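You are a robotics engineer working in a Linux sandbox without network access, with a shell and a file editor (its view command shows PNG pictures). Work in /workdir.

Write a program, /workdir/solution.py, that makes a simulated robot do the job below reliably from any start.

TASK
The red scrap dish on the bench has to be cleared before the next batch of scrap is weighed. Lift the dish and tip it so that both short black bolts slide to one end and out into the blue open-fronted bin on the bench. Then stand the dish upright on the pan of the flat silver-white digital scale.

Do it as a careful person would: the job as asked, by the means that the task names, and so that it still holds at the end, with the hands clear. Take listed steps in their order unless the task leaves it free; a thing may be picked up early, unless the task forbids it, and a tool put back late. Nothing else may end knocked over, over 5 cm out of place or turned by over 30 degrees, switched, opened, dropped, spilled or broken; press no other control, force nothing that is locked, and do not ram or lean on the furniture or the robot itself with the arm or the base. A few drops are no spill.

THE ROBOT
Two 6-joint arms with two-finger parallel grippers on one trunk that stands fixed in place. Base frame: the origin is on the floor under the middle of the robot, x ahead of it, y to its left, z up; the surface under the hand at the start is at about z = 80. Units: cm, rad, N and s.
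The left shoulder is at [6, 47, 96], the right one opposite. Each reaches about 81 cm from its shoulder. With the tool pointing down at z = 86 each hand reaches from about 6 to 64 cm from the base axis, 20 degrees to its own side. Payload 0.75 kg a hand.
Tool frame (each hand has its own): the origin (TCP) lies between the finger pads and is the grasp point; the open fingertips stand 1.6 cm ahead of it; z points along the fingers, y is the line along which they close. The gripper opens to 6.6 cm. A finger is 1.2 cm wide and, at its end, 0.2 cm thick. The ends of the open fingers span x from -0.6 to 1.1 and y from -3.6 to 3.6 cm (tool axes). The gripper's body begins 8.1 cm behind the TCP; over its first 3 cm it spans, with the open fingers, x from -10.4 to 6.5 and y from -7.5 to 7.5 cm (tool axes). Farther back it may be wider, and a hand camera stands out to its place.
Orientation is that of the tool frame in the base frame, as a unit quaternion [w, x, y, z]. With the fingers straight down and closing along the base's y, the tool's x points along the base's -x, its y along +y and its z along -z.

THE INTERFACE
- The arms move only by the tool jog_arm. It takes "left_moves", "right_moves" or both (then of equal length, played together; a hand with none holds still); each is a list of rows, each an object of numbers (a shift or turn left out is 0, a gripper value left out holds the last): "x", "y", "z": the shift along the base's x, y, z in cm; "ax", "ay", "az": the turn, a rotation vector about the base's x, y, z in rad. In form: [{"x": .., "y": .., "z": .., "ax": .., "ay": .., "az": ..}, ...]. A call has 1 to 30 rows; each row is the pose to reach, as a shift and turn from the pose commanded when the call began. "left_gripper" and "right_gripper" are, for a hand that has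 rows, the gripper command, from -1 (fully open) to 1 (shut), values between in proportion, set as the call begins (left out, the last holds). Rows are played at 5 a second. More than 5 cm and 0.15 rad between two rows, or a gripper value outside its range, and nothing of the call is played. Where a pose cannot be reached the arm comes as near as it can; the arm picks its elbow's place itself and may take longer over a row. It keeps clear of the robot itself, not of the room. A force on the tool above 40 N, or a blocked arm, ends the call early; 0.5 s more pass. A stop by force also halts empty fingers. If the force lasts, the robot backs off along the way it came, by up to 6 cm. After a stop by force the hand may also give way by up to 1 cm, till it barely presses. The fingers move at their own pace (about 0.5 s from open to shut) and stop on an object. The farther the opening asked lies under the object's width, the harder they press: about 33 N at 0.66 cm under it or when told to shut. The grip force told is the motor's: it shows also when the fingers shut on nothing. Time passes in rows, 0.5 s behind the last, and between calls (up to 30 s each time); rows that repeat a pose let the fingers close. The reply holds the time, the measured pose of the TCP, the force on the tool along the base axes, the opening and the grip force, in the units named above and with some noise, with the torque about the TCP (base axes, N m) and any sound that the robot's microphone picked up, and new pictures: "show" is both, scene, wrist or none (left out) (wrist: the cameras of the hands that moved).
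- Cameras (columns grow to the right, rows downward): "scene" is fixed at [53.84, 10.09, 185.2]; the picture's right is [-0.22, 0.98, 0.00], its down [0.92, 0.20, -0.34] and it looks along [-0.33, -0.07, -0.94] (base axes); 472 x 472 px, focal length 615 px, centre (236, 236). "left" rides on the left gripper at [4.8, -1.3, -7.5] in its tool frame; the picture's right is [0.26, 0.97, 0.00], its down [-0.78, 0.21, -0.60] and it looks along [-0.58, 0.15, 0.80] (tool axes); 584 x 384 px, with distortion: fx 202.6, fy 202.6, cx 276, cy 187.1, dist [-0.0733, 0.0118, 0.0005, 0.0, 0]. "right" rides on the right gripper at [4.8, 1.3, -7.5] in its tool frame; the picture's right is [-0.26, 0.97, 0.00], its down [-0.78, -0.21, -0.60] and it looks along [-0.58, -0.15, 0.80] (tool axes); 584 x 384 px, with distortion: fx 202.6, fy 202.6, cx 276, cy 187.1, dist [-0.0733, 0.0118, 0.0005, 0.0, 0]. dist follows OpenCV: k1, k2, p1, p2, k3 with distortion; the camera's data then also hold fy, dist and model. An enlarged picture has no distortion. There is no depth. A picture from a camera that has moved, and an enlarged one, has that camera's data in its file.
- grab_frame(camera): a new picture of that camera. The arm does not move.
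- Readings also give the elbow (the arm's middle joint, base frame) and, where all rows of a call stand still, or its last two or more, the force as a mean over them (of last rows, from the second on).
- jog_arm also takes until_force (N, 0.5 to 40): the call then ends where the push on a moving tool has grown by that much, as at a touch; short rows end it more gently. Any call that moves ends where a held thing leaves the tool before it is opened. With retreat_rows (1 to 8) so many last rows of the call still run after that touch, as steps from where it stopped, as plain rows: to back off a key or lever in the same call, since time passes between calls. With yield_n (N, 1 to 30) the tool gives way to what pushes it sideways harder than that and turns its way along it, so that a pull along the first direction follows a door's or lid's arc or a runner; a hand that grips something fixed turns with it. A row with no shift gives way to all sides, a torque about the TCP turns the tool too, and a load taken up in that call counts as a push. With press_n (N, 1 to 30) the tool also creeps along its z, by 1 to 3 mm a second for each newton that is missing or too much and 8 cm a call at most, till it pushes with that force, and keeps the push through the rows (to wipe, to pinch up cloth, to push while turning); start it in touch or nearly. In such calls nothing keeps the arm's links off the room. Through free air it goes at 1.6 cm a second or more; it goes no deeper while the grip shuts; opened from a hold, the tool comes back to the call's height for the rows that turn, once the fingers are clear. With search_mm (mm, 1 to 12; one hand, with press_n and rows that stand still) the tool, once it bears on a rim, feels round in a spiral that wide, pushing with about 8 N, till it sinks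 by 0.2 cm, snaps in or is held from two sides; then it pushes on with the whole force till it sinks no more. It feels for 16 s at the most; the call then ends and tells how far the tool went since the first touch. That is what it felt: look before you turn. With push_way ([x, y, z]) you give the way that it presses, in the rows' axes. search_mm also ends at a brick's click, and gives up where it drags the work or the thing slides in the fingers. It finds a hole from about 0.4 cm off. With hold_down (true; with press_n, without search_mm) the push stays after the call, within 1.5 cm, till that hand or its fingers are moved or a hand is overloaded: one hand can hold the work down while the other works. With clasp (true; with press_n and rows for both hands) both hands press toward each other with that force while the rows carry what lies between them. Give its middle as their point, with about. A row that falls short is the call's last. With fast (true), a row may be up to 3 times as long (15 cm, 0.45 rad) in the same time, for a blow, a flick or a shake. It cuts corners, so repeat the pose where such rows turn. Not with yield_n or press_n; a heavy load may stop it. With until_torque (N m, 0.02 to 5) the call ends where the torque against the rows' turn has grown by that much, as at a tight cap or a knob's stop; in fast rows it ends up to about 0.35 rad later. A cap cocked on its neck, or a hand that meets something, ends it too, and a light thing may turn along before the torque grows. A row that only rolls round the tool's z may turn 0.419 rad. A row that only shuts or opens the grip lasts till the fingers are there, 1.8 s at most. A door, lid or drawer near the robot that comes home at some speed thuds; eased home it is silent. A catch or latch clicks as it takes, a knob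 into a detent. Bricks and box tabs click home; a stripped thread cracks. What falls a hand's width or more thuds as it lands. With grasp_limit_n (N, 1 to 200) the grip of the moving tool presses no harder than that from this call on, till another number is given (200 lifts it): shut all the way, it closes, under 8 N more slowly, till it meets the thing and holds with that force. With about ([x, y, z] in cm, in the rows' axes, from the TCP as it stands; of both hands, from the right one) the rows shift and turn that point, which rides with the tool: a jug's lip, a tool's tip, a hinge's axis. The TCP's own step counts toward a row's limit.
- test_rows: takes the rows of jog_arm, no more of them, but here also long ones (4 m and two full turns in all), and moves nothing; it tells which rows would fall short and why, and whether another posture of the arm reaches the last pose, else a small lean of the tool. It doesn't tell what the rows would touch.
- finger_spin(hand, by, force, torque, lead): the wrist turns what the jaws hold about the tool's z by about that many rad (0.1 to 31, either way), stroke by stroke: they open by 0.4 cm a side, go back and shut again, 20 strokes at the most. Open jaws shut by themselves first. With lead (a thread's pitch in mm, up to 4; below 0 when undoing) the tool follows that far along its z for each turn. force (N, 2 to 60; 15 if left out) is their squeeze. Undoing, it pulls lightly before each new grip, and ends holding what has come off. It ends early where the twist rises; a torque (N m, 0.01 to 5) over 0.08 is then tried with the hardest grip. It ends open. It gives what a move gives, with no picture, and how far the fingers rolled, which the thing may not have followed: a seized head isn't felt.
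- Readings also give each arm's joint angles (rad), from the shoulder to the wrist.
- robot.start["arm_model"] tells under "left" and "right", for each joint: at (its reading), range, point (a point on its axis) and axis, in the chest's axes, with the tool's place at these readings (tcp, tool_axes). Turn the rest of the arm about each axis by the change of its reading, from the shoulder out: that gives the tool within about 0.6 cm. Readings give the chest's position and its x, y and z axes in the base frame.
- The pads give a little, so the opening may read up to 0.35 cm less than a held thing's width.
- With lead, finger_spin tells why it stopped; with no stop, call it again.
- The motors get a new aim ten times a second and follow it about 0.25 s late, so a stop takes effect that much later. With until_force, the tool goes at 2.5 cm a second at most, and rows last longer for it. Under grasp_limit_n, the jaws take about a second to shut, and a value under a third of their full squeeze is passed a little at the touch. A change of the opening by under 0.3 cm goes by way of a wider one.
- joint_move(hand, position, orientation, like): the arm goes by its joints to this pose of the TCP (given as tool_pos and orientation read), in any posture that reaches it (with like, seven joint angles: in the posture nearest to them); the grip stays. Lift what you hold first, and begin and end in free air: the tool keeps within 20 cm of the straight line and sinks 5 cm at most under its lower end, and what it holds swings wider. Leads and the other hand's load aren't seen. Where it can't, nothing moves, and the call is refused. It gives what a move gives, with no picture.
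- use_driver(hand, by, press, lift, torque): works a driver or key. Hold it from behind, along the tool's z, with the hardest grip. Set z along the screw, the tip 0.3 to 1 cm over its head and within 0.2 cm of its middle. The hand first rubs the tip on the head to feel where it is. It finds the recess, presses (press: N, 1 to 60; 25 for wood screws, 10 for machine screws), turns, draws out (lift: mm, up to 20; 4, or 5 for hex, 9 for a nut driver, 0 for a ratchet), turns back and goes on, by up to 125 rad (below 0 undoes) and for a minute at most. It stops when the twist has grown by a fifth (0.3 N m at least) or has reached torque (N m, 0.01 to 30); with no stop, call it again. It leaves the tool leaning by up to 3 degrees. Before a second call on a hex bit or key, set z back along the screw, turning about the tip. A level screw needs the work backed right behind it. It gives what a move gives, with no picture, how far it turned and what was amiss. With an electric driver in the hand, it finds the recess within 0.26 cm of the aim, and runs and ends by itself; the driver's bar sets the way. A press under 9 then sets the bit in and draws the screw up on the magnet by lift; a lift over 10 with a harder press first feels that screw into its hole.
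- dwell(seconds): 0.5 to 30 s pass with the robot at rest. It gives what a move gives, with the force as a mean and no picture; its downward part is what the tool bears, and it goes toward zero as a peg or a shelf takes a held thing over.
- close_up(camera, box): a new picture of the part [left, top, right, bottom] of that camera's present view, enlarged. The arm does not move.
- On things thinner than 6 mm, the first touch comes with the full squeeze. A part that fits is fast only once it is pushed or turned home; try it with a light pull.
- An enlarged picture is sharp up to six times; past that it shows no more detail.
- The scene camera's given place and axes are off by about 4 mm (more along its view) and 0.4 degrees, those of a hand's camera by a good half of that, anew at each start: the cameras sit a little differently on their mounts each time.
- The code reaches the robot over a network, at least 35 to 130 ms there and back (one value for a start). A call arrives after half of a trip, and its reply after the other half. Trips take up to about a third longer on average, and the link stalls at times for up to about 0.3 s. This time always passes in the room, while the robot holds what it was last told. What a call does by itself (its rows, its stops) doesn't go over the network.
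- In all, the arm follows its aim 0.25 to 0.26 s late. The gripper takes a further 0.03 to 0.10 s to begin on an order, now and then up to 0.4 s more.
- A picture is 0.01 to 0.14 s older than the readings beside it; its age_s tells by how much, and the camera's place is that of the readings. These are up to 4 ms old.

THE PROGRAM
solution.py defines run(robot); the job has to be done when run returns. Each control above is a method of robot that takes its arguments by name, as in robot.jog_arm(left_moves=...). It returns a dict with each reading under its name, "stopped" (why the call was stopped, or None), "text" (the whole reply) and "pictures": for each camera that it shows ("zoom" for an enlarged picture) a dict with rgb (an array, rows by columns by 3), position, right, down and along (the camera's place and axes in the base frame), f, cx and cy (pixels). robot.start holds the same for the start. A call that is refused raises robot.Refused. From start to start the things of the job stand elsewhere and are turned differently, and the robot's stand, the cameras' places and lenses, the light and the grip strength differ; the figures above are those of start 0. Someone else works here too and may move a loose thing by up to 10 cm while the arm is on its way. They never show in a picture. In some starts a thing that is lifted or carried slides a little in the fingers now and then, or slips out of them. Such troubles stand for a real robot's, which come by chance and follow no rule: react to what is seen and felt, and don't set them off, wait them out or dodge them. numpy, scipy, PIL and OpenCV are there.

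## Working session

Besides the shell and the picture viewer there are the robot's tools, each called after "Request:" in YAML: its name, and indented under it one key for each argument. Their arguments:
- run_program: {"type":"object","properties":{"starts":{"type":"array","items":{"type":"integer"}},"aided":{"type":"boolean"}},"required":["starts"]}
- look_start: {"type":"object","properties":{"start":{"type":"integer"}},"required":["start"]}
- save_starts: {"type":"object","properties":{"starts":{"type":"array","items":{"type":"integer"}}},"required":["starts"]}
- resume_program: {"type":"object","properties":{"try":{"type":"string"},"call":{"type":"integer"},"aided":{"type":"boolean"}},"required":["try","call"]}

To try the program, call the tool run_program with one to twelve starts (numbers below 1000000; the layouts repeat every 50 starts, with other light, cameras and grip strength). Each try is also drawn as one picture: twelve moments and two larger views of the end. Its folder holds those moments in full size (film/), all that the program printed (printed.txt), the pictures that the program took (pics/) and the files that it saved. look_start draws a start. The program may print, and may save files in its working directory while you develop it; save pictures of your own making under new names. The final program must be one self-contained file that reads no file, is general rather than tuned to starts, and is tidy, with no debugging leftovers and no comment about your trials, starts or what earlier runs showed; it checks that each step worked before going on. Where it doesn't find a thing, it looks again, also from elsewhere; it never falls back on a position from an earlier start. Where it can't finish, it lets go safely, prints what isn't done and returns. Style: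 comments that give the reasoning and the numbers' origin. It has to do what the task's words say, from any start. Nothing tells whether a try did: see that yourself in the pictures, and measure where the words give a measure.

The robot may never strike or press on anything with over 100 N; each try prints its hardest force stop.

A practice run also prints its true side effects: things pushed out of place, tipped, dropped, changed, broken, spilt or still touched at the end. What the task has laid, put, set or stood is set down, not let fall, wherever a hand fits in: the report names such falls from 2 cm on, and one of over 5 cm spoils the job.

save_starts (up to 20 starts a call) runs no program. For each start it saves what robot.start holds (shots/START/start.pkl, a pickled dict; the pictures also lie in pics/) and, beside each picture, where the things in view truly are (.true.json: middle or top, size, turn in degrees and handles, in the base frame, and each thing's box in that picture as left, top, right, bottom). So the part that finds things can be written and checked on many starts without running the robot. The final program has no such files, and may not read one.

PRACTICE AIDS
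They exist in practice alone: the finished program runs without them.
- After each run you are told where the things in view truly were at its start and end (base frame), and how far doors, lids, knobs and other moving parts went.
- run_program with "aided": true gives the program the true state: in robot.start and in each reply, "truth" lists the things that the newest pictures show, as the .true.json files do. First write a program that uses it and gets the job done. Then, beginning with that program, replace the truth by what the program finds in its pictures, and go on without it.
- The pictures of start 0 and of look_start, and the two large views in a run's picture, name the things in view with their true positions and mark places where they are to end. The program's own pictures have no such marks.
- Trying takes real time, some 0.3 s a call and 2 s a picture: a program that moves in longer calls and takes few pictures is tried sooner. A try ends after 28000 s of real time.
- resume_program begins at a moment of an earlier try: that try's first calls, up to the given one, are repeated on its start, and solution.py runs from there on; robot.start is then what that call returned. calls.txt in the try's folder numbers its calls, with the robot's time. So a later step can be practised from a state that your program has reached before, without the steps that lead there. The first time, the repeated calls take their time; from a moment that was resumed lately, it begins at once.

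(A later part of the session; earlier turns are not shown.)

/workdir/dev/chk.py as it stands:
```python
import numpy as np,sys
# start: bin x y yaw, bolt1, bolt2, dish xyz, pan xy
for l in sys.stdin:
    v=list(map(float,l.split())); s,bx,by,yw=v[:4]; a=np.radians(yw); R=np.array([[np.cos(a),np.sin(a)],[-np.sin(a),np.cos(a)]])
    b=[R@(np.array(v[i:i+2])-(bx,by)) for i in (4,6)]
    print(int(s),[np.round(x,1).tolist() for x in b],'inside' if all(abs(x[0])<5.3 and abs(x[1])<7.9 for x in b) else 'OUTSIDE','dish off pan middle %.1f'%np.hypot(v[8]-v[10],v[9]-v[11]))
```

Request:
run_program:
  starts: [20011,20048,20085,20122,20159,20196,20233,20270,20307,20344,20381,20418]

```text
start 20011: the program ran to its end; ended at 131 s after 103 calls; force stops 0; side effects: none; picture: runs/067_start20011/film.png
truly, at the start (base frame, cm): scrap dish middle [35.0, 5.0, 81.5], turned -90.0 degrees; reject bin middle [41.1, 27.5, 83.7], turned 93.0 degrees; short reject bolt middle [35.0, 6.5, 81.6], turned -90.0 degrees; short reject bolt middle [35.0, 3.5, 81.6], turned -90.0 degrees; digital scale pan top [37.8, -17.0, 81.8], turned -90.0 degrees; digital scale middle [36.0, -17.0, 80.9], turned -90.0 degrees; digital scale tare button middle [27.4, -22.5, 81.9], slid to -0.0 (shut 0.0, open 0.2); left nest clamp middle [60.5, -6.9, 88.2], turned to 0.0 degrees (shut 0.0, open 100.0); flange bolt middle [54.5, 11.5, 82.6], turned -44.0 degrees; alignment pin middle [54.5, 0.0, 82.7], turned -70.0 degrees; flange bolt middle [54.5, 16.0, 82.6], turned -67.0 degrees; flange bolt middle [54.5, 20.5, 82.6], turned -90.0 degrees; alignment pin middle [54.5, 3.5, 82.7], turned -90.0 degrees; flange bolt middle [58.0, 11.5, 82.6], turned 25.0 degrees; flange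 bolt middle [58.0, 16.0, 82.6], turned 2.0 degrees; flange bolt middle [58.0, 20.5, 82.6], turned -21.0 degrees
truly, at the end (base frame, cm): scrap dish middle [37.8, -17.6, 83.3], turned -88.0 degrees; reject bin middle [41.1, 27.6, 83.7], turned 93.0 degrees; short reject bolt middle [40.3, 28.3, 81.2], turned -137.0 degrees; short reject bolt middle [44.3, 24.3, 81.4], turned -8.0 degrees; digital scale pan top [37.8, -17.0, 81.8], turned -90.0 degrees; digital scale tare button middle [27.4, -22.5, 81.9], slid to -0.0 (shut 0.0, open 0.2); digital scale middle [36.0, -17.0, 80.9], turned -90.0 degrees
truly, parts that move: digital scale tare button slides from 0 (shut) to 2 (open) mm: -0 at the start, -0 to -0 on the way, -0 at the end; left nest clamp turns from 0 (shut) to 100 (open) degrees: 0 at the start, 0 to 0 on the way, 0 at the end; test bolt turns from 0 (shut) to 790 (open) degrees: 0 at the start, 0 to 0 on the way, 0 at the end; scanner trigger slides from 0 (shut) to 4 (open) mm: -0 at the start, -0 to -0 on the way, -0 at the end; right bench drawer slides from 0 (shut) to 330 (open) mm: 0 at the start, 0 to 0 on the way, 0 at the end
Done: both bolts are in the bin and the dish stands on the scale.

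start 20048: the program ran to its end; ended at 128 s after 101 calls; force stops 0; side effects: none; picture: runs/067_start20048/film.png
truly, at the start (base frame, cm): scrap dish middle [35.0, 0.0, 81.5], turned -90.0 degrees; reject bin middle [36.0, 25.1, 83.7], turned 177.0 degrees; short reject bolt middle [35.0, 1.5, 81.6], turned -90.0 degrees; short reject bolt middle [35.0, -1.5, 81.6], turned -90.0 degrees; digital scale pan top [37.8, -22.0, 81.8], turned -90.0 degrees; digital scale middle [36.0, -22.0, 80.9], turned -90.0 degrees; digital scale tare button middle [27.4, -27.5, 81.9], slid to -0.0 (shut 0.0, open 0.2); flange bolt middle [54.5, 11.0, 82.6], turned -67.0 degrees; flange bolt middle [54.5, 15.5, 82.6], turned -90.0 degrees; flange bolt middle [54.5, 6.5, 82.6], turned -44.0 degrees; left nest clamp middle [60.5, -11.9, 88.2], turned to 0.0 degrees (shut 0.0, open 100.0); alignment pin middle [54.5, -5.0, 82.7], turned -70.0 degrees; alignment pin middle [54.5, -1.5, 82.7], turned -90.0 degrees; flange bolt middle [58.0, 11.0, 82.6], turned 2.0 degrees; flange bolt middle [58.0, 15.5, 82.6], turned -21.0 degrees; flange bolt middle [58.0, 6.5, 82.6], turned 25.0 degrees
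truly, at the end (base frame, cm): scrap dish middle [37.7, -21.7, 83.3], turned -92.0 degrees; reject bin middle [36.0, 25.1, 83.7], turned 177.0 degrees; short reject bolt middle [35.8, 21.1, 81.2], turned -21.0 degrees; short reject bolt middle [38.1, 23.7, 81.4], turned -169.0 degrees; digital scale pan top [37.8, -22.0, 81.8], turned -90.0 degrees; digital scale tare button middle [27.4, -27.5, 81.9], slid to -0.0 (shut 0.0, open 0.2); digital scale middle [36.0, -22.0, 80.9], turned -90.0 degrees
truly, parts that move: digital scale tare button slides from 0 (shut) to 2 (open) mm: -0 at the start, -0 to -0 on the way, -0 at the end; left nest clamp turns from 0 (shut) to 100 (open) degrees: 0 at the start, 0 to 0 on the way, 0 at the end; test bolt turns from 0 (shut) to 790 (open) degrees: 0 at the start, 0 to 0 on the way, 0 at the end; right bench drawer slides from 0 (shut) to 330 (open) mm: 0 at the start, 0 to 0 on the way, 0 at the end
Done: both bolts are in the bin and the dish stands on the scale.

start 20085: the program ran to its end; ended at 205 s after 138 calls; force stops 0; side effects: none; picture: runs/067_start20085/film.png
truly, at the start (base frame, cm): scrap dish middle [35.0, -5.0, 81.5], turned -90.0 degrees; reject bin middle [31.8, 15.2, 83.7], turned -18.0 degrees; short reject bolt middle [35.0, -3.5, 81.6], turned -90.0 degrees; short reject bolt middle [35.0, -6.5, 81.6], turned -90.0 degrees; digital scale pan top [37.8, -27.0, 81.8], turned -90.0 degrees; digital scale middle [36.0, -27.0, 80.9], turned -90.0 degrees; digital scale tare button middle [27.4, -32.5, 81.9], slid to -0.0 (shut 0.0, open 0.2); left nest clamp middle [60.5, -16.9, 88.2], turned to 0.0 degrees (shut 0.0, open 100.0); flange bolt middle [54.5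, 6.0, 82.6], turned -67.0 degrees; flange bolt middle [54.5, 10.5, 82.6], turned -90.0 degrees; alignment pin middle [54.5, -10.0, 82.7], turned -70.0 degrees; flange bolt middle [54.5, 1.5, 82.6], turned -44.0 degrees; alignment pin middle [54.5, -6.5, 82.7], turned -90.0 degrees; flange bolt middle [58.0, 6.0, 82.6], turned 2.0 degrees; flange bolt middle [58.0, 10.5, 82.6], turned -21.0 degrees; flange bolt middle [58.0, 1.5, 82.6], turned 25.0 degrees
truly, at the end (base frame, cm): scrap dish middle [37.2, -26.1, 83.3], turned 119.0 degrees; reject bin middle [31.8, 15.2, 83.7], turned -18.0 degrees; short reject bolt middle [38.0, 20.2, 81.7], turned 72.0 degrees; short reject bolt middle [32.7, 16.9, 81.4], turned 68.0 degrees; digital scale pan top [37.8, -27.0, 81.8], turned -90.0 degrees; digital scale tare button middle [27.4, -32.5, 81.9], slid to -0.0 (shut 0.0, open 0.2); digital scale middle [36.0, -27.0, 80.9], turned -90.0 degrees
truly, parts that move: digital scale tare button slides from 0 (shut) to 2 (open) mm: -0 at the start, -0 to -0 on the way, -0 at the end; left nest clamp turns from 0 (shut) to 100 (open) degrees: 0 at the start, 0 to 0 on the way, 0 at the end; test bolt turns from 0 (shut) to 790 (open) degrees: 0 at the start, 0 to 0 on the way, 0 at the end; right bench drawer slides from 0 (shut) to 330 (open) mm: 0 at the start, 0 to 0 on the way, 0 at the end
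Done: both bolts are in the bin and the dish stands on the scale.

start 20122: the program ran to its end; ended at 184 s after 146 calls; force stops 0; side effects: none; picture: runs/067_start20122/film.png
truly, at the start (base frame, cm): scrap dish middle [40.0, -5.0, 81.5], turned -90.0 degrees; reject bin middle [40.5, 17.6, 83.7], turned 139.0 degrees; short reject bolt middle [40.0, -3.5, 81.6], turned -90.0 degrees; short reject bolt middle [40.0, -6.5, 81.6], turned -90.0 degrees; digital scale pan top [42.8, -27.0, 81.8], turned -90.0 degrees; digital scale tare button middle [32.4, -32.5, 81.9], slid to -0.0 (shut 0.0, open 0.2); digital scale middle [41.0, -27.0, 80.9], turned -90.0 degrees; flange bolt middle [59.5, 6.0, 82.6], turned -67.0 degrees; flange bolt middle [59.5, 10.5, 82.6], turned -90.0 degrees; flange bolt middle [59.5, 1.5, 82.6], turned -44.0 degrees
truly, at the end (base frame, cm): scrap dish middle [42.6, -26.9, 83.3], turned -97.0 degrees; reject bin middle [40.5, 17.6, 83.7], turned 139.0 degrees; short reject bolt middle [36.8, 13.9, 81.7], turned -151.0 degrees; short reject bolt middle [34.0, 15.1, 81.7], turned 29.0 degrees; digital scale pan top [42.8, -27.0, 81.8], turned -90.0 degrees; digital scale tare button middle [32.4, -32.5, 81.9], slid to -0.0 (shut 0.0, open 0.2); digital scale middle [41.0, -27.0, 80.9], turned -90.0 degrees
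truly, parts that move: digital scale tare button slides from 0 (shut) to 2 (open) mm: -0 at the start, -0 to -0 on the way, -0 at the end; left nest clamp turns from 0 (shut) to 100 (open) degrees: 0 at the start, 0 to 0 on the way, 0 at the end; test bolt turns from 0 (shut) to 790 (open) degrees: 0 at the start, 0 to 0 on the way, 0 at the end; right bench drawer slides from 0 (shut) to 330 (open) mm: 0 at the start, 0 to 0 on the way, 0 at the end
Done: both bolts are in the bin and the dish stands on the scale.

start 20159: the program ran to its end; ended at 138 s after 107 calls; force stops 0; side effects: none; picture: runs/067_start20159/film.png
truly, at the start (base frame, cm): scrap dish middle [35.0, 0.0, 81.5], turned -90.0 degrees; reject bin middle [36.1, 34.2, 83.7], turned -95.0 degrees; short reject bolt middle [35.0, 1.5, 81.6], turned -90.0 degrees; short reject bolt middle [35.0, -1.5, 81.6], turned -90.0 degrees; digital scale pan top [37.8, -22.0, 81.8], turned -90.0 degrees; digital scale middle [36.0, -22.0, 80.9], turned -90.0 degrees; digital scale tare button middle [27.4, -27.5, 81.9], slid to -0.0 (shut 0.0, open 0.2); flange bolt middle [54.5, 11.0, 82.6], turned -67.0 degrees; flange bolt middle [54.5, 15.5, 82.6], turned -90.0 degrees; alignment pin middle [54.5, -5.0, 82.7], turned -70.0 degrees; flange bolt middle [54.5, 6.5, 82.6], turned -44.0 degrees; left nest clamp middle [60.5, -11.9, 88.2], turned to 0.0 degrees (shut 0.0, open 100.0); alignment pin middle [54.5, -1.5, 82.7], turned -90.0 degrees; flange bolt middle [58.0, 11.0, 82.6], turned 2.0 degrees; flange bolt middle [58.0, 15.5, 82.6], turned -21.0 degrees; flange bolt middle [58.0, 6.5, 82.6], turned 25.0 degrees
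truly, at the end (base frame, cm): scrap dish middle [38.0, -22.6, 83.3], turned -95.0 degrees; reject bin middle [36.0, 34.2, 83.7], turned -95.0 degrees; short reject bolt middle [34.6, 33.2, 81.7], turned -126.0 degrees; short reject bolt middle [40.0, 31.3, 81.2], turned -172.0 degrees; digital scale pan top [37.8, -22.0, 81.8], turned -90.0 degrees; digital scale tare button middle [27.4, -27.5, 81.9], slid to -0.0 (shut 0.0, open 0.2); digital scale middle [36.0, -22.0, 80.9], turned -90.0 degrees
truly, parts that move: digital scale tare button slides from 0 (shut) to 2 (open) mm: -0 at the start, -0 to -0 on the way, -0 at the end; left nest clamp turns from 0 (shut) to 100 (open) degrees: 0 at the start, 0 to 0 on the way, 0 at the end; test bolt turns from 0 (shut) to 790 (open) degrees: 0 at the start, 0 to 0 on the way, 0 at the end; direction switch slides from 0 (shut) to 12 (open) mm: 0 at the start, 0 to 0 on the way, 0 at the end; nutrunner trigger slides from 0 (shut) to 6 (open) mm: -0 at the start, -0 to -0 on the way, -0 at the end; pallet switch turns from 0 (shut) to 90 (open) degrees: 0 at the start, 0 to 0 on the way, 0 at the end
Done: both bolts are in the bin and the dish stands on the scale.

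start 20196: the program ran to its end; ended at 126 s after 98 calls; force stops 0; side effects: none; picture: runs/067_start20196/film.png
truly, at the start (base frame, cm): scrap dish middle [35.0, 0.0, 81.5], turned -90.0 degrees; reject bin middle [39.2, 29.4, 83.7], turned 162.0 degrees; short reject bolt middle [35.0, 1.5, 81.6], turned -90.0 degrees; short reject bolt middle [35.0, -1.5, 81.6], turned -90.0 degrees; digital scale pan top [37.8, -22.0, 81.8], turned -90.0 degrees; digital scale middle [36.0, -22.0, 80.9], turned -90.0 degrees; digital scale tare button middle [27.4, -27.5, 81.9], slid to -0.0 (shut 0.0, open 0.2); flange bolt middle [54.5, 11.0, 82.6], turned -67.0 degrees; flange bolt middle [54.5, 15.5, 82.6], turned -90.0 degrees; flange bolt middle [54.5, 6.5, 82.6], turned -44.0 degrees; left nest clamp middle [60.5, -11.9, 88.2], turned to 0.0 degrees (shut 0.0, open 100.0); alignment pin middle [54.5, -5.0, 82.7], turned -70.0 degrees; alignment pin middle [54.5, -1.5, 82.7], turned -90.0 degrees; flange bolt middle [58.0, 11.0, 82.6], turned 2.0 degrees; flange bolt middle [58.0, 15.5, 82.6], turned -21.0 degrees; flange bolt middle [58.0, 6.5, 82.6], turned 25.0 degrees
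truly, at the end (base frame, cm): scrap dish middle [37.7, -21.9, 83.3], turned -90.0 degrees; reject bin middle [39.2, 29.4, 83.7], turned 162.0 degrees; short reject bolt middle [37.0, 23.8, 81.7], turned -37.0 degrees; short reject bolt middle [41.8, 31.3, 81.2], turned -137.0 degrees; digital scale pan top [37.8, -22.0, 81.8], turned -90.0 degrees; digital scale tare button middle [27.4, -27.5, 81.9], slid to -0.0 (shut 0.0, open 0.2); digital scale middle [36.0, -22.0, 80.9], turned -90.0 degrees
truly, parts that move: digital scale tare button slides from 0 (shut) to 2 (open) mm: -0 at the start, -0 to -0 on the way, -0 at the end; left nest clamp turns from 0 (shut) to 100 (open) degrees: 0 at the start, 0 to 0 on the way, 0 at the end; test bolt turns from 0 (shut) to 790 (open) degrees: 0 at the start, 0 to 0 on the way, 0 at the end; direction switch slides from 0 (shut) to 12 (open) mm: 0 at the start, 0 to 0 on the way, 0 at the end
Done: both bolts are in the bin and the dish stands on the scale.

start 20233: the program ran to its end; ended at 143 s after 105 calls; force stops 0; side effects: none; picture: runs/067_start20233/film.png
truly, at the start (base frame, cm): scrap dish middle [35.0, -5.0, 81.5], turned -90.0 degrees; reject bin middle [31.8, 20.6, 83.7], turned 125.0 degrees; short reject bolt middle [35.0, -3.5, 81.6], turned -90.0 degrees; short reject bolt middle [35.0, -6.5, 81.6], turned -90.0 degrees; digital scale pan top [37.8, -27.0, 81.8], turned -90.0 degrees; digital scale middle [36.0, -27.0, 80.9], turned -90.0 degrees; digital scale tare button middle [27.4, -32.5, 81.9], slid to -0.0 (shut 0.0, open 0.2); flange bolt middle [54.5, 10.5, 82.6], turned -90.0 degrees; flange bolt middle [54.5, 6.0, 82.6], turned -67.0 degrees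; flange bolt middle [54.5, 1.5, 82.6], turned -44.0 degrees; direction switch middle [61.4, 34.0, 107.5], slid to 0.0 (shut 0.0, open 1.2); alignment pin middle [54.5, -10.0, 82.7], turned -70.0 degrees; alignment pin middle [54.5, -6.5, 82.7], turned -90.0 degrees; left nest clamp middle [60.5, -16.9, 88.2], turned to 0.0 degrees (shut 0.0, open 100.0); flange bolt middle [58.0, 10.5, 82.6], turned -21.0 degrees; flange bolt middle [58.0, 6.0, 82.6], turned 2.0 degrees
truly, at the end (base frame, cm): scrap dish middle [37.3, -27.4, 83.3], turned -91.0 degrees; reject bin middle [32.0, 20.5, 83.7], turned 126.0 degrees; short reject bolt middle [25.7, 20.2, 81.7], turned 50.0 degrees; short reject bolt middle [28.2, 19.7, 81.4], turned 113.0 degrees; digital scale pan top [37.8, -27.0, 81.8], turned -90.0 degrees; digital scale tare button middle [27.4, -32.5, 81.9], slid to -0.0 (shut 0.0, open 0.2); digital scale middle [36.0, -27.0, 80.9], turned -90.0 degrees
truly, parts that move: digital scale tare button slides from 0 (shut) to 2 (open) mm: -0 at the start, -0 to -0 on the way, -0 at the end; direction switch slides from 0 (shut) to 12 (open) mm: 0 at the start, 0 to 0 on the way, 0 at the end; left nest clamp turns from 0 (shut) to 100 (open) degrees: 0 at the start, 0 to 0 on the way, 0 at the end; test bolt turns from 0 (shut) to 790 (open) degrees: 0 at the start, 0 to 0 on the way, 0 at the end
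Setback: the dish is not where the scene camera showed it.
Done: both bolts are in the bin and the dish stands on the scale.

start 20270: the program ran to its end; ended at 155 s after 110 calls; force stops 0; side effects: none; picture: runs/067_start20270/film.png
truly, at the start (base frame, cm): scrap dish middle [35.0, 0.0, 81.5], turned -90.0 degrees; reject bin middle [34.8, 29.0, 83.7], turned 66.0 degrees; short reject bolt middle [35.0, 1.5, 81.6], turned -90.0 degrees; short reject bolt middle [35.0, -1.5, 81.6], turned -90.0 degrees; digital scale pan top [37.8, -22.0, 81.8], turned -90.0 degrees; digital scale middle [36.0, -22.0, 80.9], turned -90.0 degrees; digital scale tare button middle [27.4, -27.5, 81.9], slid to -0.0 (shut 0.0, open 0.2); flange bolt middle [54.5, 15.5, 82.6], turned -90.0 degrees; flange bolt middle [54.5, 11.0, 82.6], turned -67.0 degrees; left nest clamp middle [60.5, -11.9, 88.2], turned to 0.0 degrees (shut 0.0, open 100.0); alignment pin middle [54.5, -5.0, 82.7], turned -70.0 degrees; flange bolt middle [54.5, 6.5, 82.6], turned -44.0 degrees; alignment pin middle [54.5, -1.5, 82.7], turned -90.0 degrees; flange bolt middle [58.0, 15.5, 82.6], turned -21.0 degrees; flange bolt middle [58.0, 11.0, 82.6], turned 2.0 degrees; direction switch middle [61.4, 39.0, 107.5], slid to 0.0 (shut 0.0, open 1.2)
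truly, at the end (base frame, cm): scrap dish middle [37.5, -21.9, 83.3], turned -91.0 degrees; reject bin middle [34.8, 29.0, 83.7], turned 66.0 degrees; short reject bolt middle [36.1, 31.7, 81.4], turned 109.0 degrees; short reject bolt middle [27.8, 29.8, 81.2], turned -141.0 degrees; digital scale pan top [37.8, -22.0, 81.8], turned -90.0 degrees; digital scale tare button middle [27.4, -27.5, 81.9], slid to -0.0 (shut 0.0, open 0.2); digital scale middle [36.0, -22.0, 80.9], turned -90.0 degrees
truly, parts that move: digital scale tare button slides from 0 (shut) to 2 (open) mm: -0 at the start, -0 to -0 on the way, -0 at the end; left nest clamp turns from 0 (shut) to 100 (open) degrees: 0 at the start, 0 to 0 on the way, 0 at the end; direction switch slides from 0 (shut) to 12 (open) mm: 0 at the start, 0 to 0 on the way, 0 at the end; test bolt turns from 0 (shut) to 790 (open) degrees: 0 at the start, 0 to 0 on the way, 0 at the end; right bench drawer slides from 0 (shut) to 330 (open) mm: 0 at the start, 0 to 0 on the way, 0 at the end
Setback: the dish is not where it was.
Done: both bolts are in the bin and the dish stands on the scale.

start 20307: the program ran to its end; ended at 144 s after 106 calls; force stops 0; side effects: none; picture: runs/067_start20307/film.png
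truly, at the start (base frame, cm): scrap dish middle [35.0, 5.0, 81.5], turned -90.0 degrees; reject bin middle [37.5, 33.5, 83.7], turned -151.0 degrees; short reject bolt middle [35.0, 6.5, 81.6], turned -90.0 degrees; short reject bolt middle [35.0, 3.5, 81.6], turned -90.0 degrees; digital scale pan top [37.8, -17.0, 81.8], turned -90.0 degrees; digital scale middle [36.0, -17.0, 80.9], turned -90.0 degrees; digital scale tare button middle [27.4, -22.5, 81.9], slid to -0.0 (shut 0.0, open 0.2); flange bolt middle [54.5, 20.5, 82.6], turned -90.0 degrees; flange bolt middle [54.5, 16.0, 82.6], turned -67.0 degrees; flange bolt middle [54.5, 11.5, 82.6], turned -44.0 degrees; left nest clamp middle [60.5, -6.9, 88.2], turned to 0.0 degrees (shut 0.0, open 100.0); direction switch middle [61.4, 44.0, 107.5], slid to 0.0 (shut 0.0, open 1.2); alignment pin middle [54.5, 0.0, 82.7], turned -70.0 degrees; flange bolt middle [58.0, 20.5, 82.6], turned -21.0 degrees; flange bolt middle [58.0, 16.0, 82.6], turned 2.0 degrees; alignment pin middle [54.5, 3.5, 82.7], turned -90.0 degrees
truly, at the end (base frame, cm): scrap dish middle [37.8, -16.6, 83.3], turned -91.0 degrees; reject bin middle [37.4, 33.4, 83.7], turned -152.0 degrees; short reject bolt middle [36.4, 29.8, 81.2], turned 17.0 degrees; short reject bolt middle [37.4, 35.9, 81.4], turned -172.0 degrees; digital scale pan top [37.8, -17.0, 81.8], turned -90.0 degrees; digital scale tare button middle [27.4, -22.5, 81.9], slid to -0.0 (shut 0.0, open 0.2); digital scale middle [36.0, -17.0, 80.9], turned -90.0 degrees
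truly, parts that move: digital scale tare button slides from 0 (shut) to 2 (open) mm: -0 at the start, -0 to -0 on the way, -0 at the end; left nest clamp turns from 0 (shut) to 100 (open) degrees: 0 at the start, 0 to 0 on the way, 0 at the end; direction switch slides from 0 (shut) to 12 (open) mm: 0 at the start, 0 to 0 on the way, 0 at the end; test bolt turns from 0 (shut) to 790 (open) degrees: 0 at the start, 0 to 0 on the way, 0 at the end
Setback: the dish is not where the scene camera showed it.
Done: both bolts are in the bin and the dish stands on the scale.

start 20344: the program ran to its end; ended at 134 s after 104 calls; force stops 0; side effects: none; picture: runs/067_start20344/film.png
truly, at the start (base frame, cm): scrap dish middle [35.0, 5.0, 81.5], turned -90.0 degrees; reject bin middle [30.5, 28.5, 83.7], turned -88.0 degrees; short reject bolt middle [35.0, 6.5, 81.6], turned -90.0 degrees; short reject bolt middle [35.0, 3.5, 81.6], turned -90.0 degrees; digital scale pan top [37.8, -17.0, 81.8], turned -90.0 degrees; digital scale middle [36.0, -17.0, 80.9], turned -90.0 degrees; digital scale tare button middle [27.4, -22.5, 81.9], slid to -0.0 (shut 0.0, open 0.2); flange bolt middle [54.5, 20.5, 82.6], turned -90.0 degrees; flange bolt middle [54.5, 16.0, 82.6], turned -67.0 degrees; flange bolt middle [54.5, 11.5, 82.6], turned -44.0 degrees; left nest clamp middle [60.5, -6.9, 88.2], turned to 0.0 degrees (shut 0.0, open 100.0); alignment pin middle [54.5, 0.0, 82.7], turned -70.0 degrees; direction switch middle [61.4, 44.0, 107.5], slid to 0.0 (shut 0.0, open 1.2); alignment pin middle [54.5, 3.5, 82.7], turned -90.0 degrees; flange bolt middle [58.0, 20.5, 82.6], turned -21.0 degrees; flange bolt middle [58.0, 16.0, 82.6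], turned 2.0 degrees
truly, at the end (base frame, cm): scrap dish middle [37.6, -16.9, 83.3], turned -91.0 degrees; reject bin middle [30.5, 28.5, 83.7], turned -88.0 degrees; short reject bolt middle [37.6, 31.1, 81.4], turned -154.0 degrees; short reject bolt middle [26.7, 24.0, 81.4], turned 76.0 degrees; digital scale pan top [37.8, -17.0, 81.8], turned -90.0 degrees; digital scale tare button middle [27.4, -22.5, 81.9], slid to -0.0 (shut 0.0, open 0.2); digital scale middle [36.0, -17.0, 80.9], turned -90.0 degrees
truly, parts that move: digital scale tare button slides from 0 (shut) to 2 (open) mm: -0 at the start, -0 to -0 on the way, -0 at the end; left nest clamp turns from 0 (shut) to 100 (open) degrees: 0 at the start, 0 to 0 on the way, 0 at the end; direction switch slides from 0 (shut) to 12 (open) mm: 0 at the start, 0 to 0 on the way, 0 at the end; test bolt turns from 0 (shut) to 790 (open) degrees: 0 at the start, 0 to 0 on the way, 0 at the end; right bench drawer slides from 0 (shut) to 330 (open) mm: 0 at the start, 0 to 0 on the way, 0 at the end
Done: both bolts are in the bin and the dish stands on the scale.

start 20381: the program ran to its end; ended at 131 s after 103 calls; force stops 0; side effects: none; picture: runs/067_start20381/film.png
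truly, at the start (base frame, cm): scrap dish middle [35.0, 0.0, 81.5], turned -90.0 degrees; reject bin middle [40.1, 31.1, 83.7], turned -17.0 degrees; short reject bolt middle [35.0, 1.5, 81.6], turned -90.0 degrees; short reject bolt middle [35.0, -1.5, 81.6], turned -90.0 degrees; digital scale pan top [37.8, -22.0, 81.8], turned -90.0 degrees; digital scale middle [36.0, -22.0, 80.9], turned -90.0 degrees; digital scale tare button middle [27.4, -27.5, 81.9], slid to -0.0 (shut 0.0, open 0.2); flange bolt middle [54.5, 11.0, 82.6], turned -67.0 degrees; flange bolt middle [54.5, 15.5, 82.6], turned -90.0 degrees; left nest clamp middle [60.5, -11.9, 88.2], turned to 0.0 degrees (shut 0.0, open 100.0); flange bolt middle [54.5, 6.5, 82.6], turned -44.0 degrees; alignment pin middle [54.5, -5.0, 82.7], turned -70.0 degrees; alignment pin middle [54.5, -1.5, 82.7], turned -90.0 degrees; flange bolt middle [58.0, 11.0, 82.6], turned 2.0 degrees; flange bolt middle [58.0, 15.5, 82.6], turned -21.0 degrees; flange bolt middle [58.0, 6.5, 82.6], turned 25.0 degrees
truly, at the end (base frame, cm): scrap dish middle [37.6, -22.4, 83.3], turned -89.0 degrees; reject bin middle [40.1, 31.1, 83.7], turned -17.0 degrees; short reject bolt middle [38.2, 35.3, 81.2], turned 61.0 degrees; short reject bolt middle [43.6, 27.5, 81.2], turned -119.0 degrees; digital scale pan top [37.8, -22.0, 81.8], turned -90.0 degrees; digital scale tare button middle [27.4, -27.5, 81.9], slid to -0.0 (shut 0.0, open 0.2); digital scale middle [36.0, -22.0, 80.9], turned -90.0 degrees
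truly, parts that move: digital scale tare button slides from 0 (shut) to 2 (open) mm: -0 at the start, -0 to -0 on the way, -0 at the end; left nest clamp turns from 0 (shut) to 100 (open) degrees: 0 at the start, 0 to 0 on the way, 0 at the end; test bolt turns from 0 (shut) to 790 (open) degrees: 0 at the start, 0 to 0 on the way, 0 at the end; scanner trigger slides from 0 (shut) to 4 (open) mm: -0 at the start, -0 to -0 on the way, -0 at the end; right bench drawer slides from 0 (shut) to 330 (open) mm: 0 at the start, 0 to 0 on the way, 0 at the end
Done: both bolts are in the bin and the dish stands on the scale.

start 20418: the program ran to its end; ended at 168 s after 135 calls; force stops 0; side effects: none; picture: runs/067_start20418/film.png
truly, at the start (base frame, cm): scrap dish middle [40.0, 5.0, 81.5], turned -90.0 degrees; reject bin middle [46.1, 24.1, 83.7], turned 166.0 degrees; short reject bolt middle [40.0, 6.5, 81.6], turned -90.0 degrees; short reject bolt middle [40.0, 3.5, 81.6], turned -90.0 degrees; digital scale pan top [42.8, -17.0, 81.8], turned -90.0 degrees; digital scale tare button middle [32.4, -22.5, 81.9], slid to -0.0 (shut 0.0, open 0.2); digital scale middle [41.0, -17.0, 80.9], turned -90.0 degrees; flange bolt middle [59.5, 11.5, 82.6], turned -44.0 degrees; flange bolt middle [59.5, 16.0, 82.6], turned -67.0 degrees
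truly, at the end (base frame, cm): scrap dish middle [42.5, -17.1, 83.3], turned -87.0 degrees; reject bin middle [46.1, 24.1, 83.7], turned 166.0 degrees; short reject bolt middle [43.9, 22.7, 81.2], turned -45.0 degrees; short reject bolt middle [48.2, 22.4, 81.2], turned 118.0 degrees; digital scale pan top [42.8, -17.0, 81.8], turned -90.0 degrees; digital scale tare button middle [32.4, -22.5, 81.9], slid to -0.0 (shut 0.0, open 0.2); digital scale middle [41.0, -17.0, 80.9], turned -90.0 degrees
truly, parts that move: digital scale tare button slides from 0 (shut) to 2 (open) mm: -0 at the start, -0 to -0 on the way, -0 at the end; test bolt turns from 0 (shut) to 790 (open) degrees: 0 at the start, 0 to 0 on the way, 0 at the end; scanner trigger slides from 0 (shut) to 4 (open) mm: -0 at the start, -0 to -0 on the way, -0 at the end; left nest clamp turns from 0 (shut) to 100 (open) degrees: 0 at the start, 0 to 0 on the way, 0 at the end; right bench drawer slides from 0 (shut) to 330 (open) mm: 0 at the start, 0 to 0 on the way, 0 at the end
Done: both bolts are in the bin and the dish stands on the scale.
```

```bash
cd /workdir && cmp solution.py dev/solution_067.py && echo same && python3 -m py_compile solution.py && python3 dev/chk.py <<'EOF'
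20011 41.1 27.6 93 40.3 28.3 44.3 24.3 37.8 -17.6 37.8 -17
20048 36 25.1 177 35.8 21.1 38.1 23.7 37.7 -21.7 37.8 -22
20085 31.8 15.2 -18 38 20.2 32.7 16.9 37.2 -26.1 37.8 -27
20122 40.5 17.6 139 36.8 13.9 34 15.1 42.6 -26.9 42.8 -27
20159 36 34.2 -95 34.6 33.2 40 31.3 38 -22.6 37.8 -22
20196 39.2 29.4 162 37 23.8 41.8 31.3 37.7 -21.9 37.8 -22
20233 32 20.5 126 25.7 20.2 28.2 19.7 37.3 -27.4 37.8 -27
20270 34.8 29 66 36.1 31.7 27.8 29.8 37.5 -21.9 37.8 -22
20307 37.4 33.4 -152 36.4 29.8 37.4 35.9 37.8 -16.6 37.8 -17
20344 30.5 28.5 -88 37.6 31.1 26.7 24 37.6 -16.9 37.8 -17
20381 40.1 31.1 -17 38.2 35.3 43.6 27.5 37.6 -22.4 37.8 -22
20418 46.1 24.1 166 43.9 22.7 48.2 22.4 42.5 -17.1 42.8 -17
EOF
ls runs | tail -14; ls runs/067_start20233; grep -nE "open\(|np\.load|pickle|truth|imwrite|\.save\(|start [0-9]|run [0-9]" solution.py
```

```text
same
20011 [[0.7, 0.8], [-3.5, -3.0]] inside dish off pan middle 0.6
20048 [[-0.0, 4.0], [-2.2, 1.3]] inside dish off pan middle 0.3
20085 [[4.4, 6.7], [0.3, 1.9]] inside dish off pan middle 1.1
20122 [[0.4, 5.2], [3.3, 6.2]] inside dish off pan middle 0.2
20159 [[1.1, -1.3], [2.5, 4.2]] inside dish off pan middle 0.6
20196 [[0.4, 6.0], [-1.9, -2.6]] inside dish off pan middle 0.1
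20233 [[3.5, 5.3], [1.6, 3.5]] inside dish off pan middle 0.6
20270 [[3.0, -0.1], [-2.1, 6.7]] inside dish off pan middle 0.3
20307 [[2.6, 2.7], [-1.2, -2.2]] inside dish off pan middle 0.4
20344 [[-2.4, 7.2], [4.4, -4.0]] inside dish off pan middle 0.2
20381 [[-3.0, 3.5], [4.4, -2.4]] inside dish off pan middle 0.4
20418 [[1.8, 1.9], [-2.4, 1.1]] inside dish off pan middle 0.3
066_start8124
066_start89
067_start20011
067_start20048
067_start20085
067_start20122
067_start20159
067_start20196
067_start20233
067_start20270
067_start20307
067_start20344
067_start20381
067_start20418
calls.txt
film
film.png
pics
printed.txt
solution.py
```

```bash
cd /workdir && for s in 20233 20270 20307; do echo "== $s"; cat runs/067_start$s/printed.txt; done
```

```text
== 20233
Setback: the dish is not where the scene camera showed it.
Done: both bolts are in the bin and the dish stands on the scale.
== 20270
Setback: the dish is not where it was.
Done: both bolts are in the bin and the dish stands on the scale.
== 20307
Setback: the dish is not where the scene camera showed it.
Done: both bolts are in the bin and the dish stands on the scale.
```

View /workdir/runs/067_start20233/film.png

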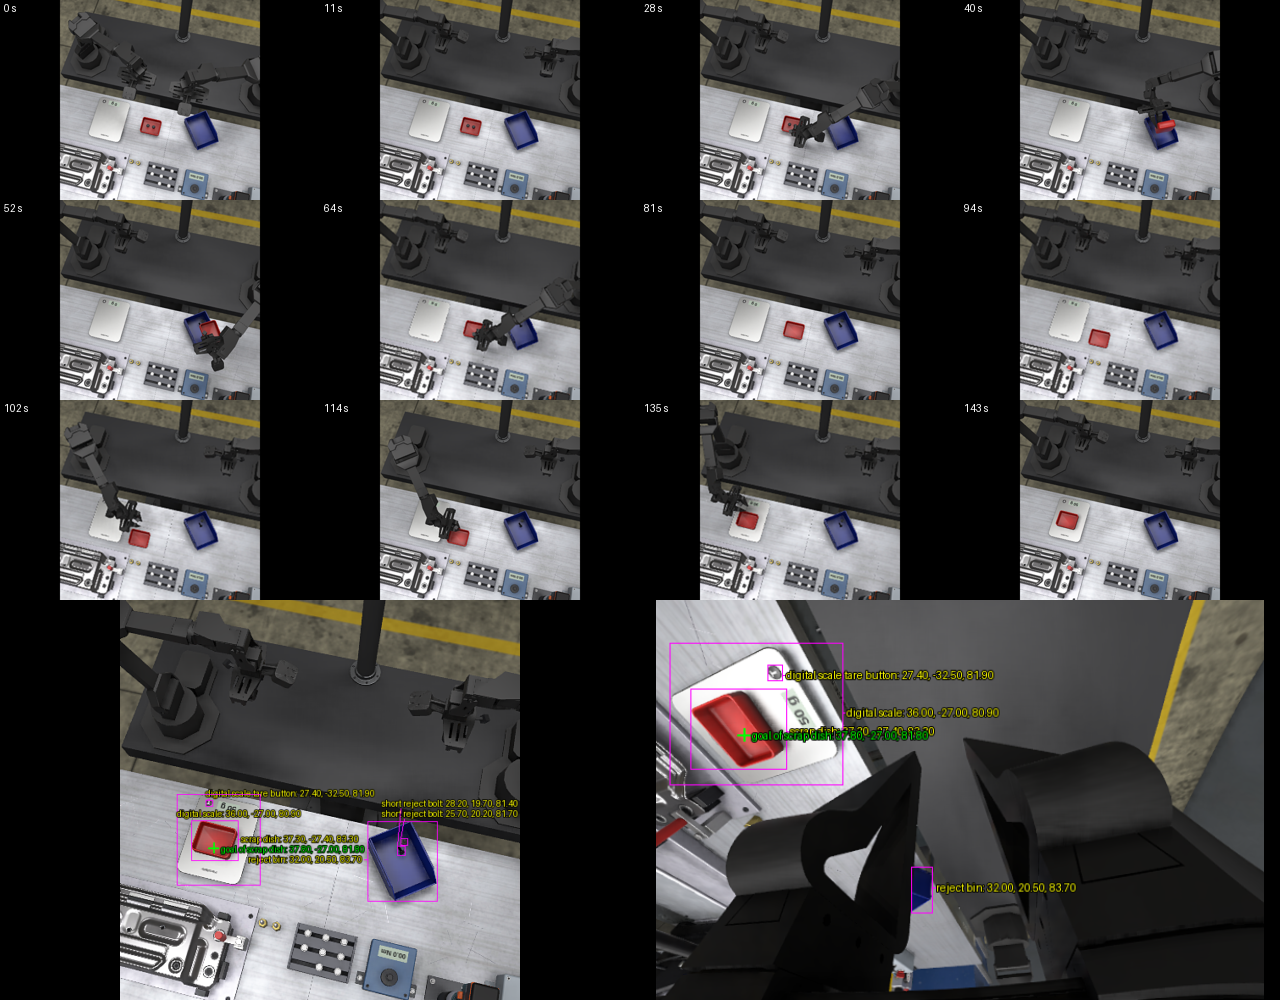

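View /workdir/runs/067_start20270/film.png

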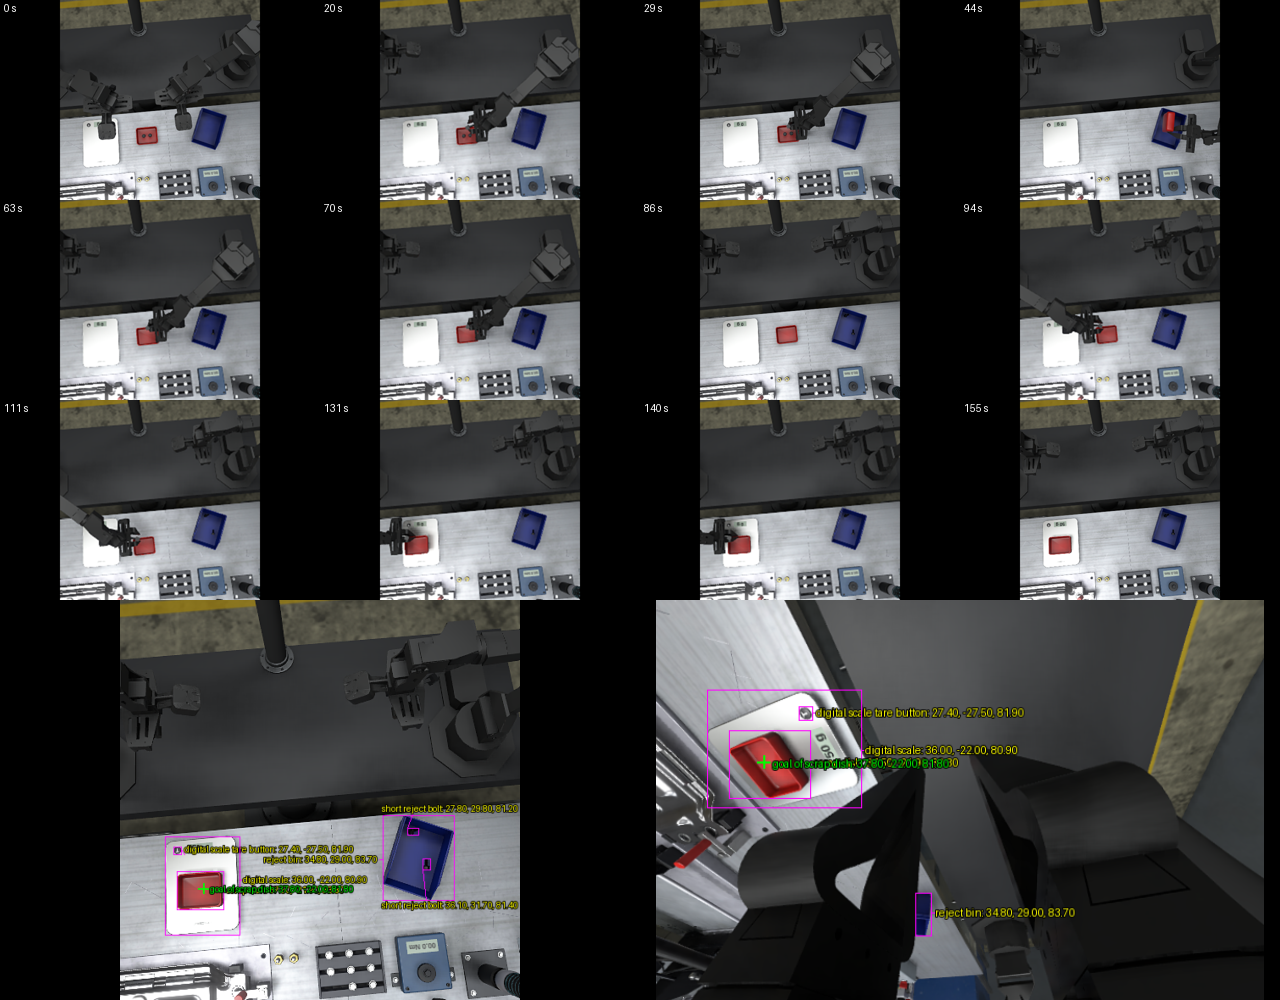

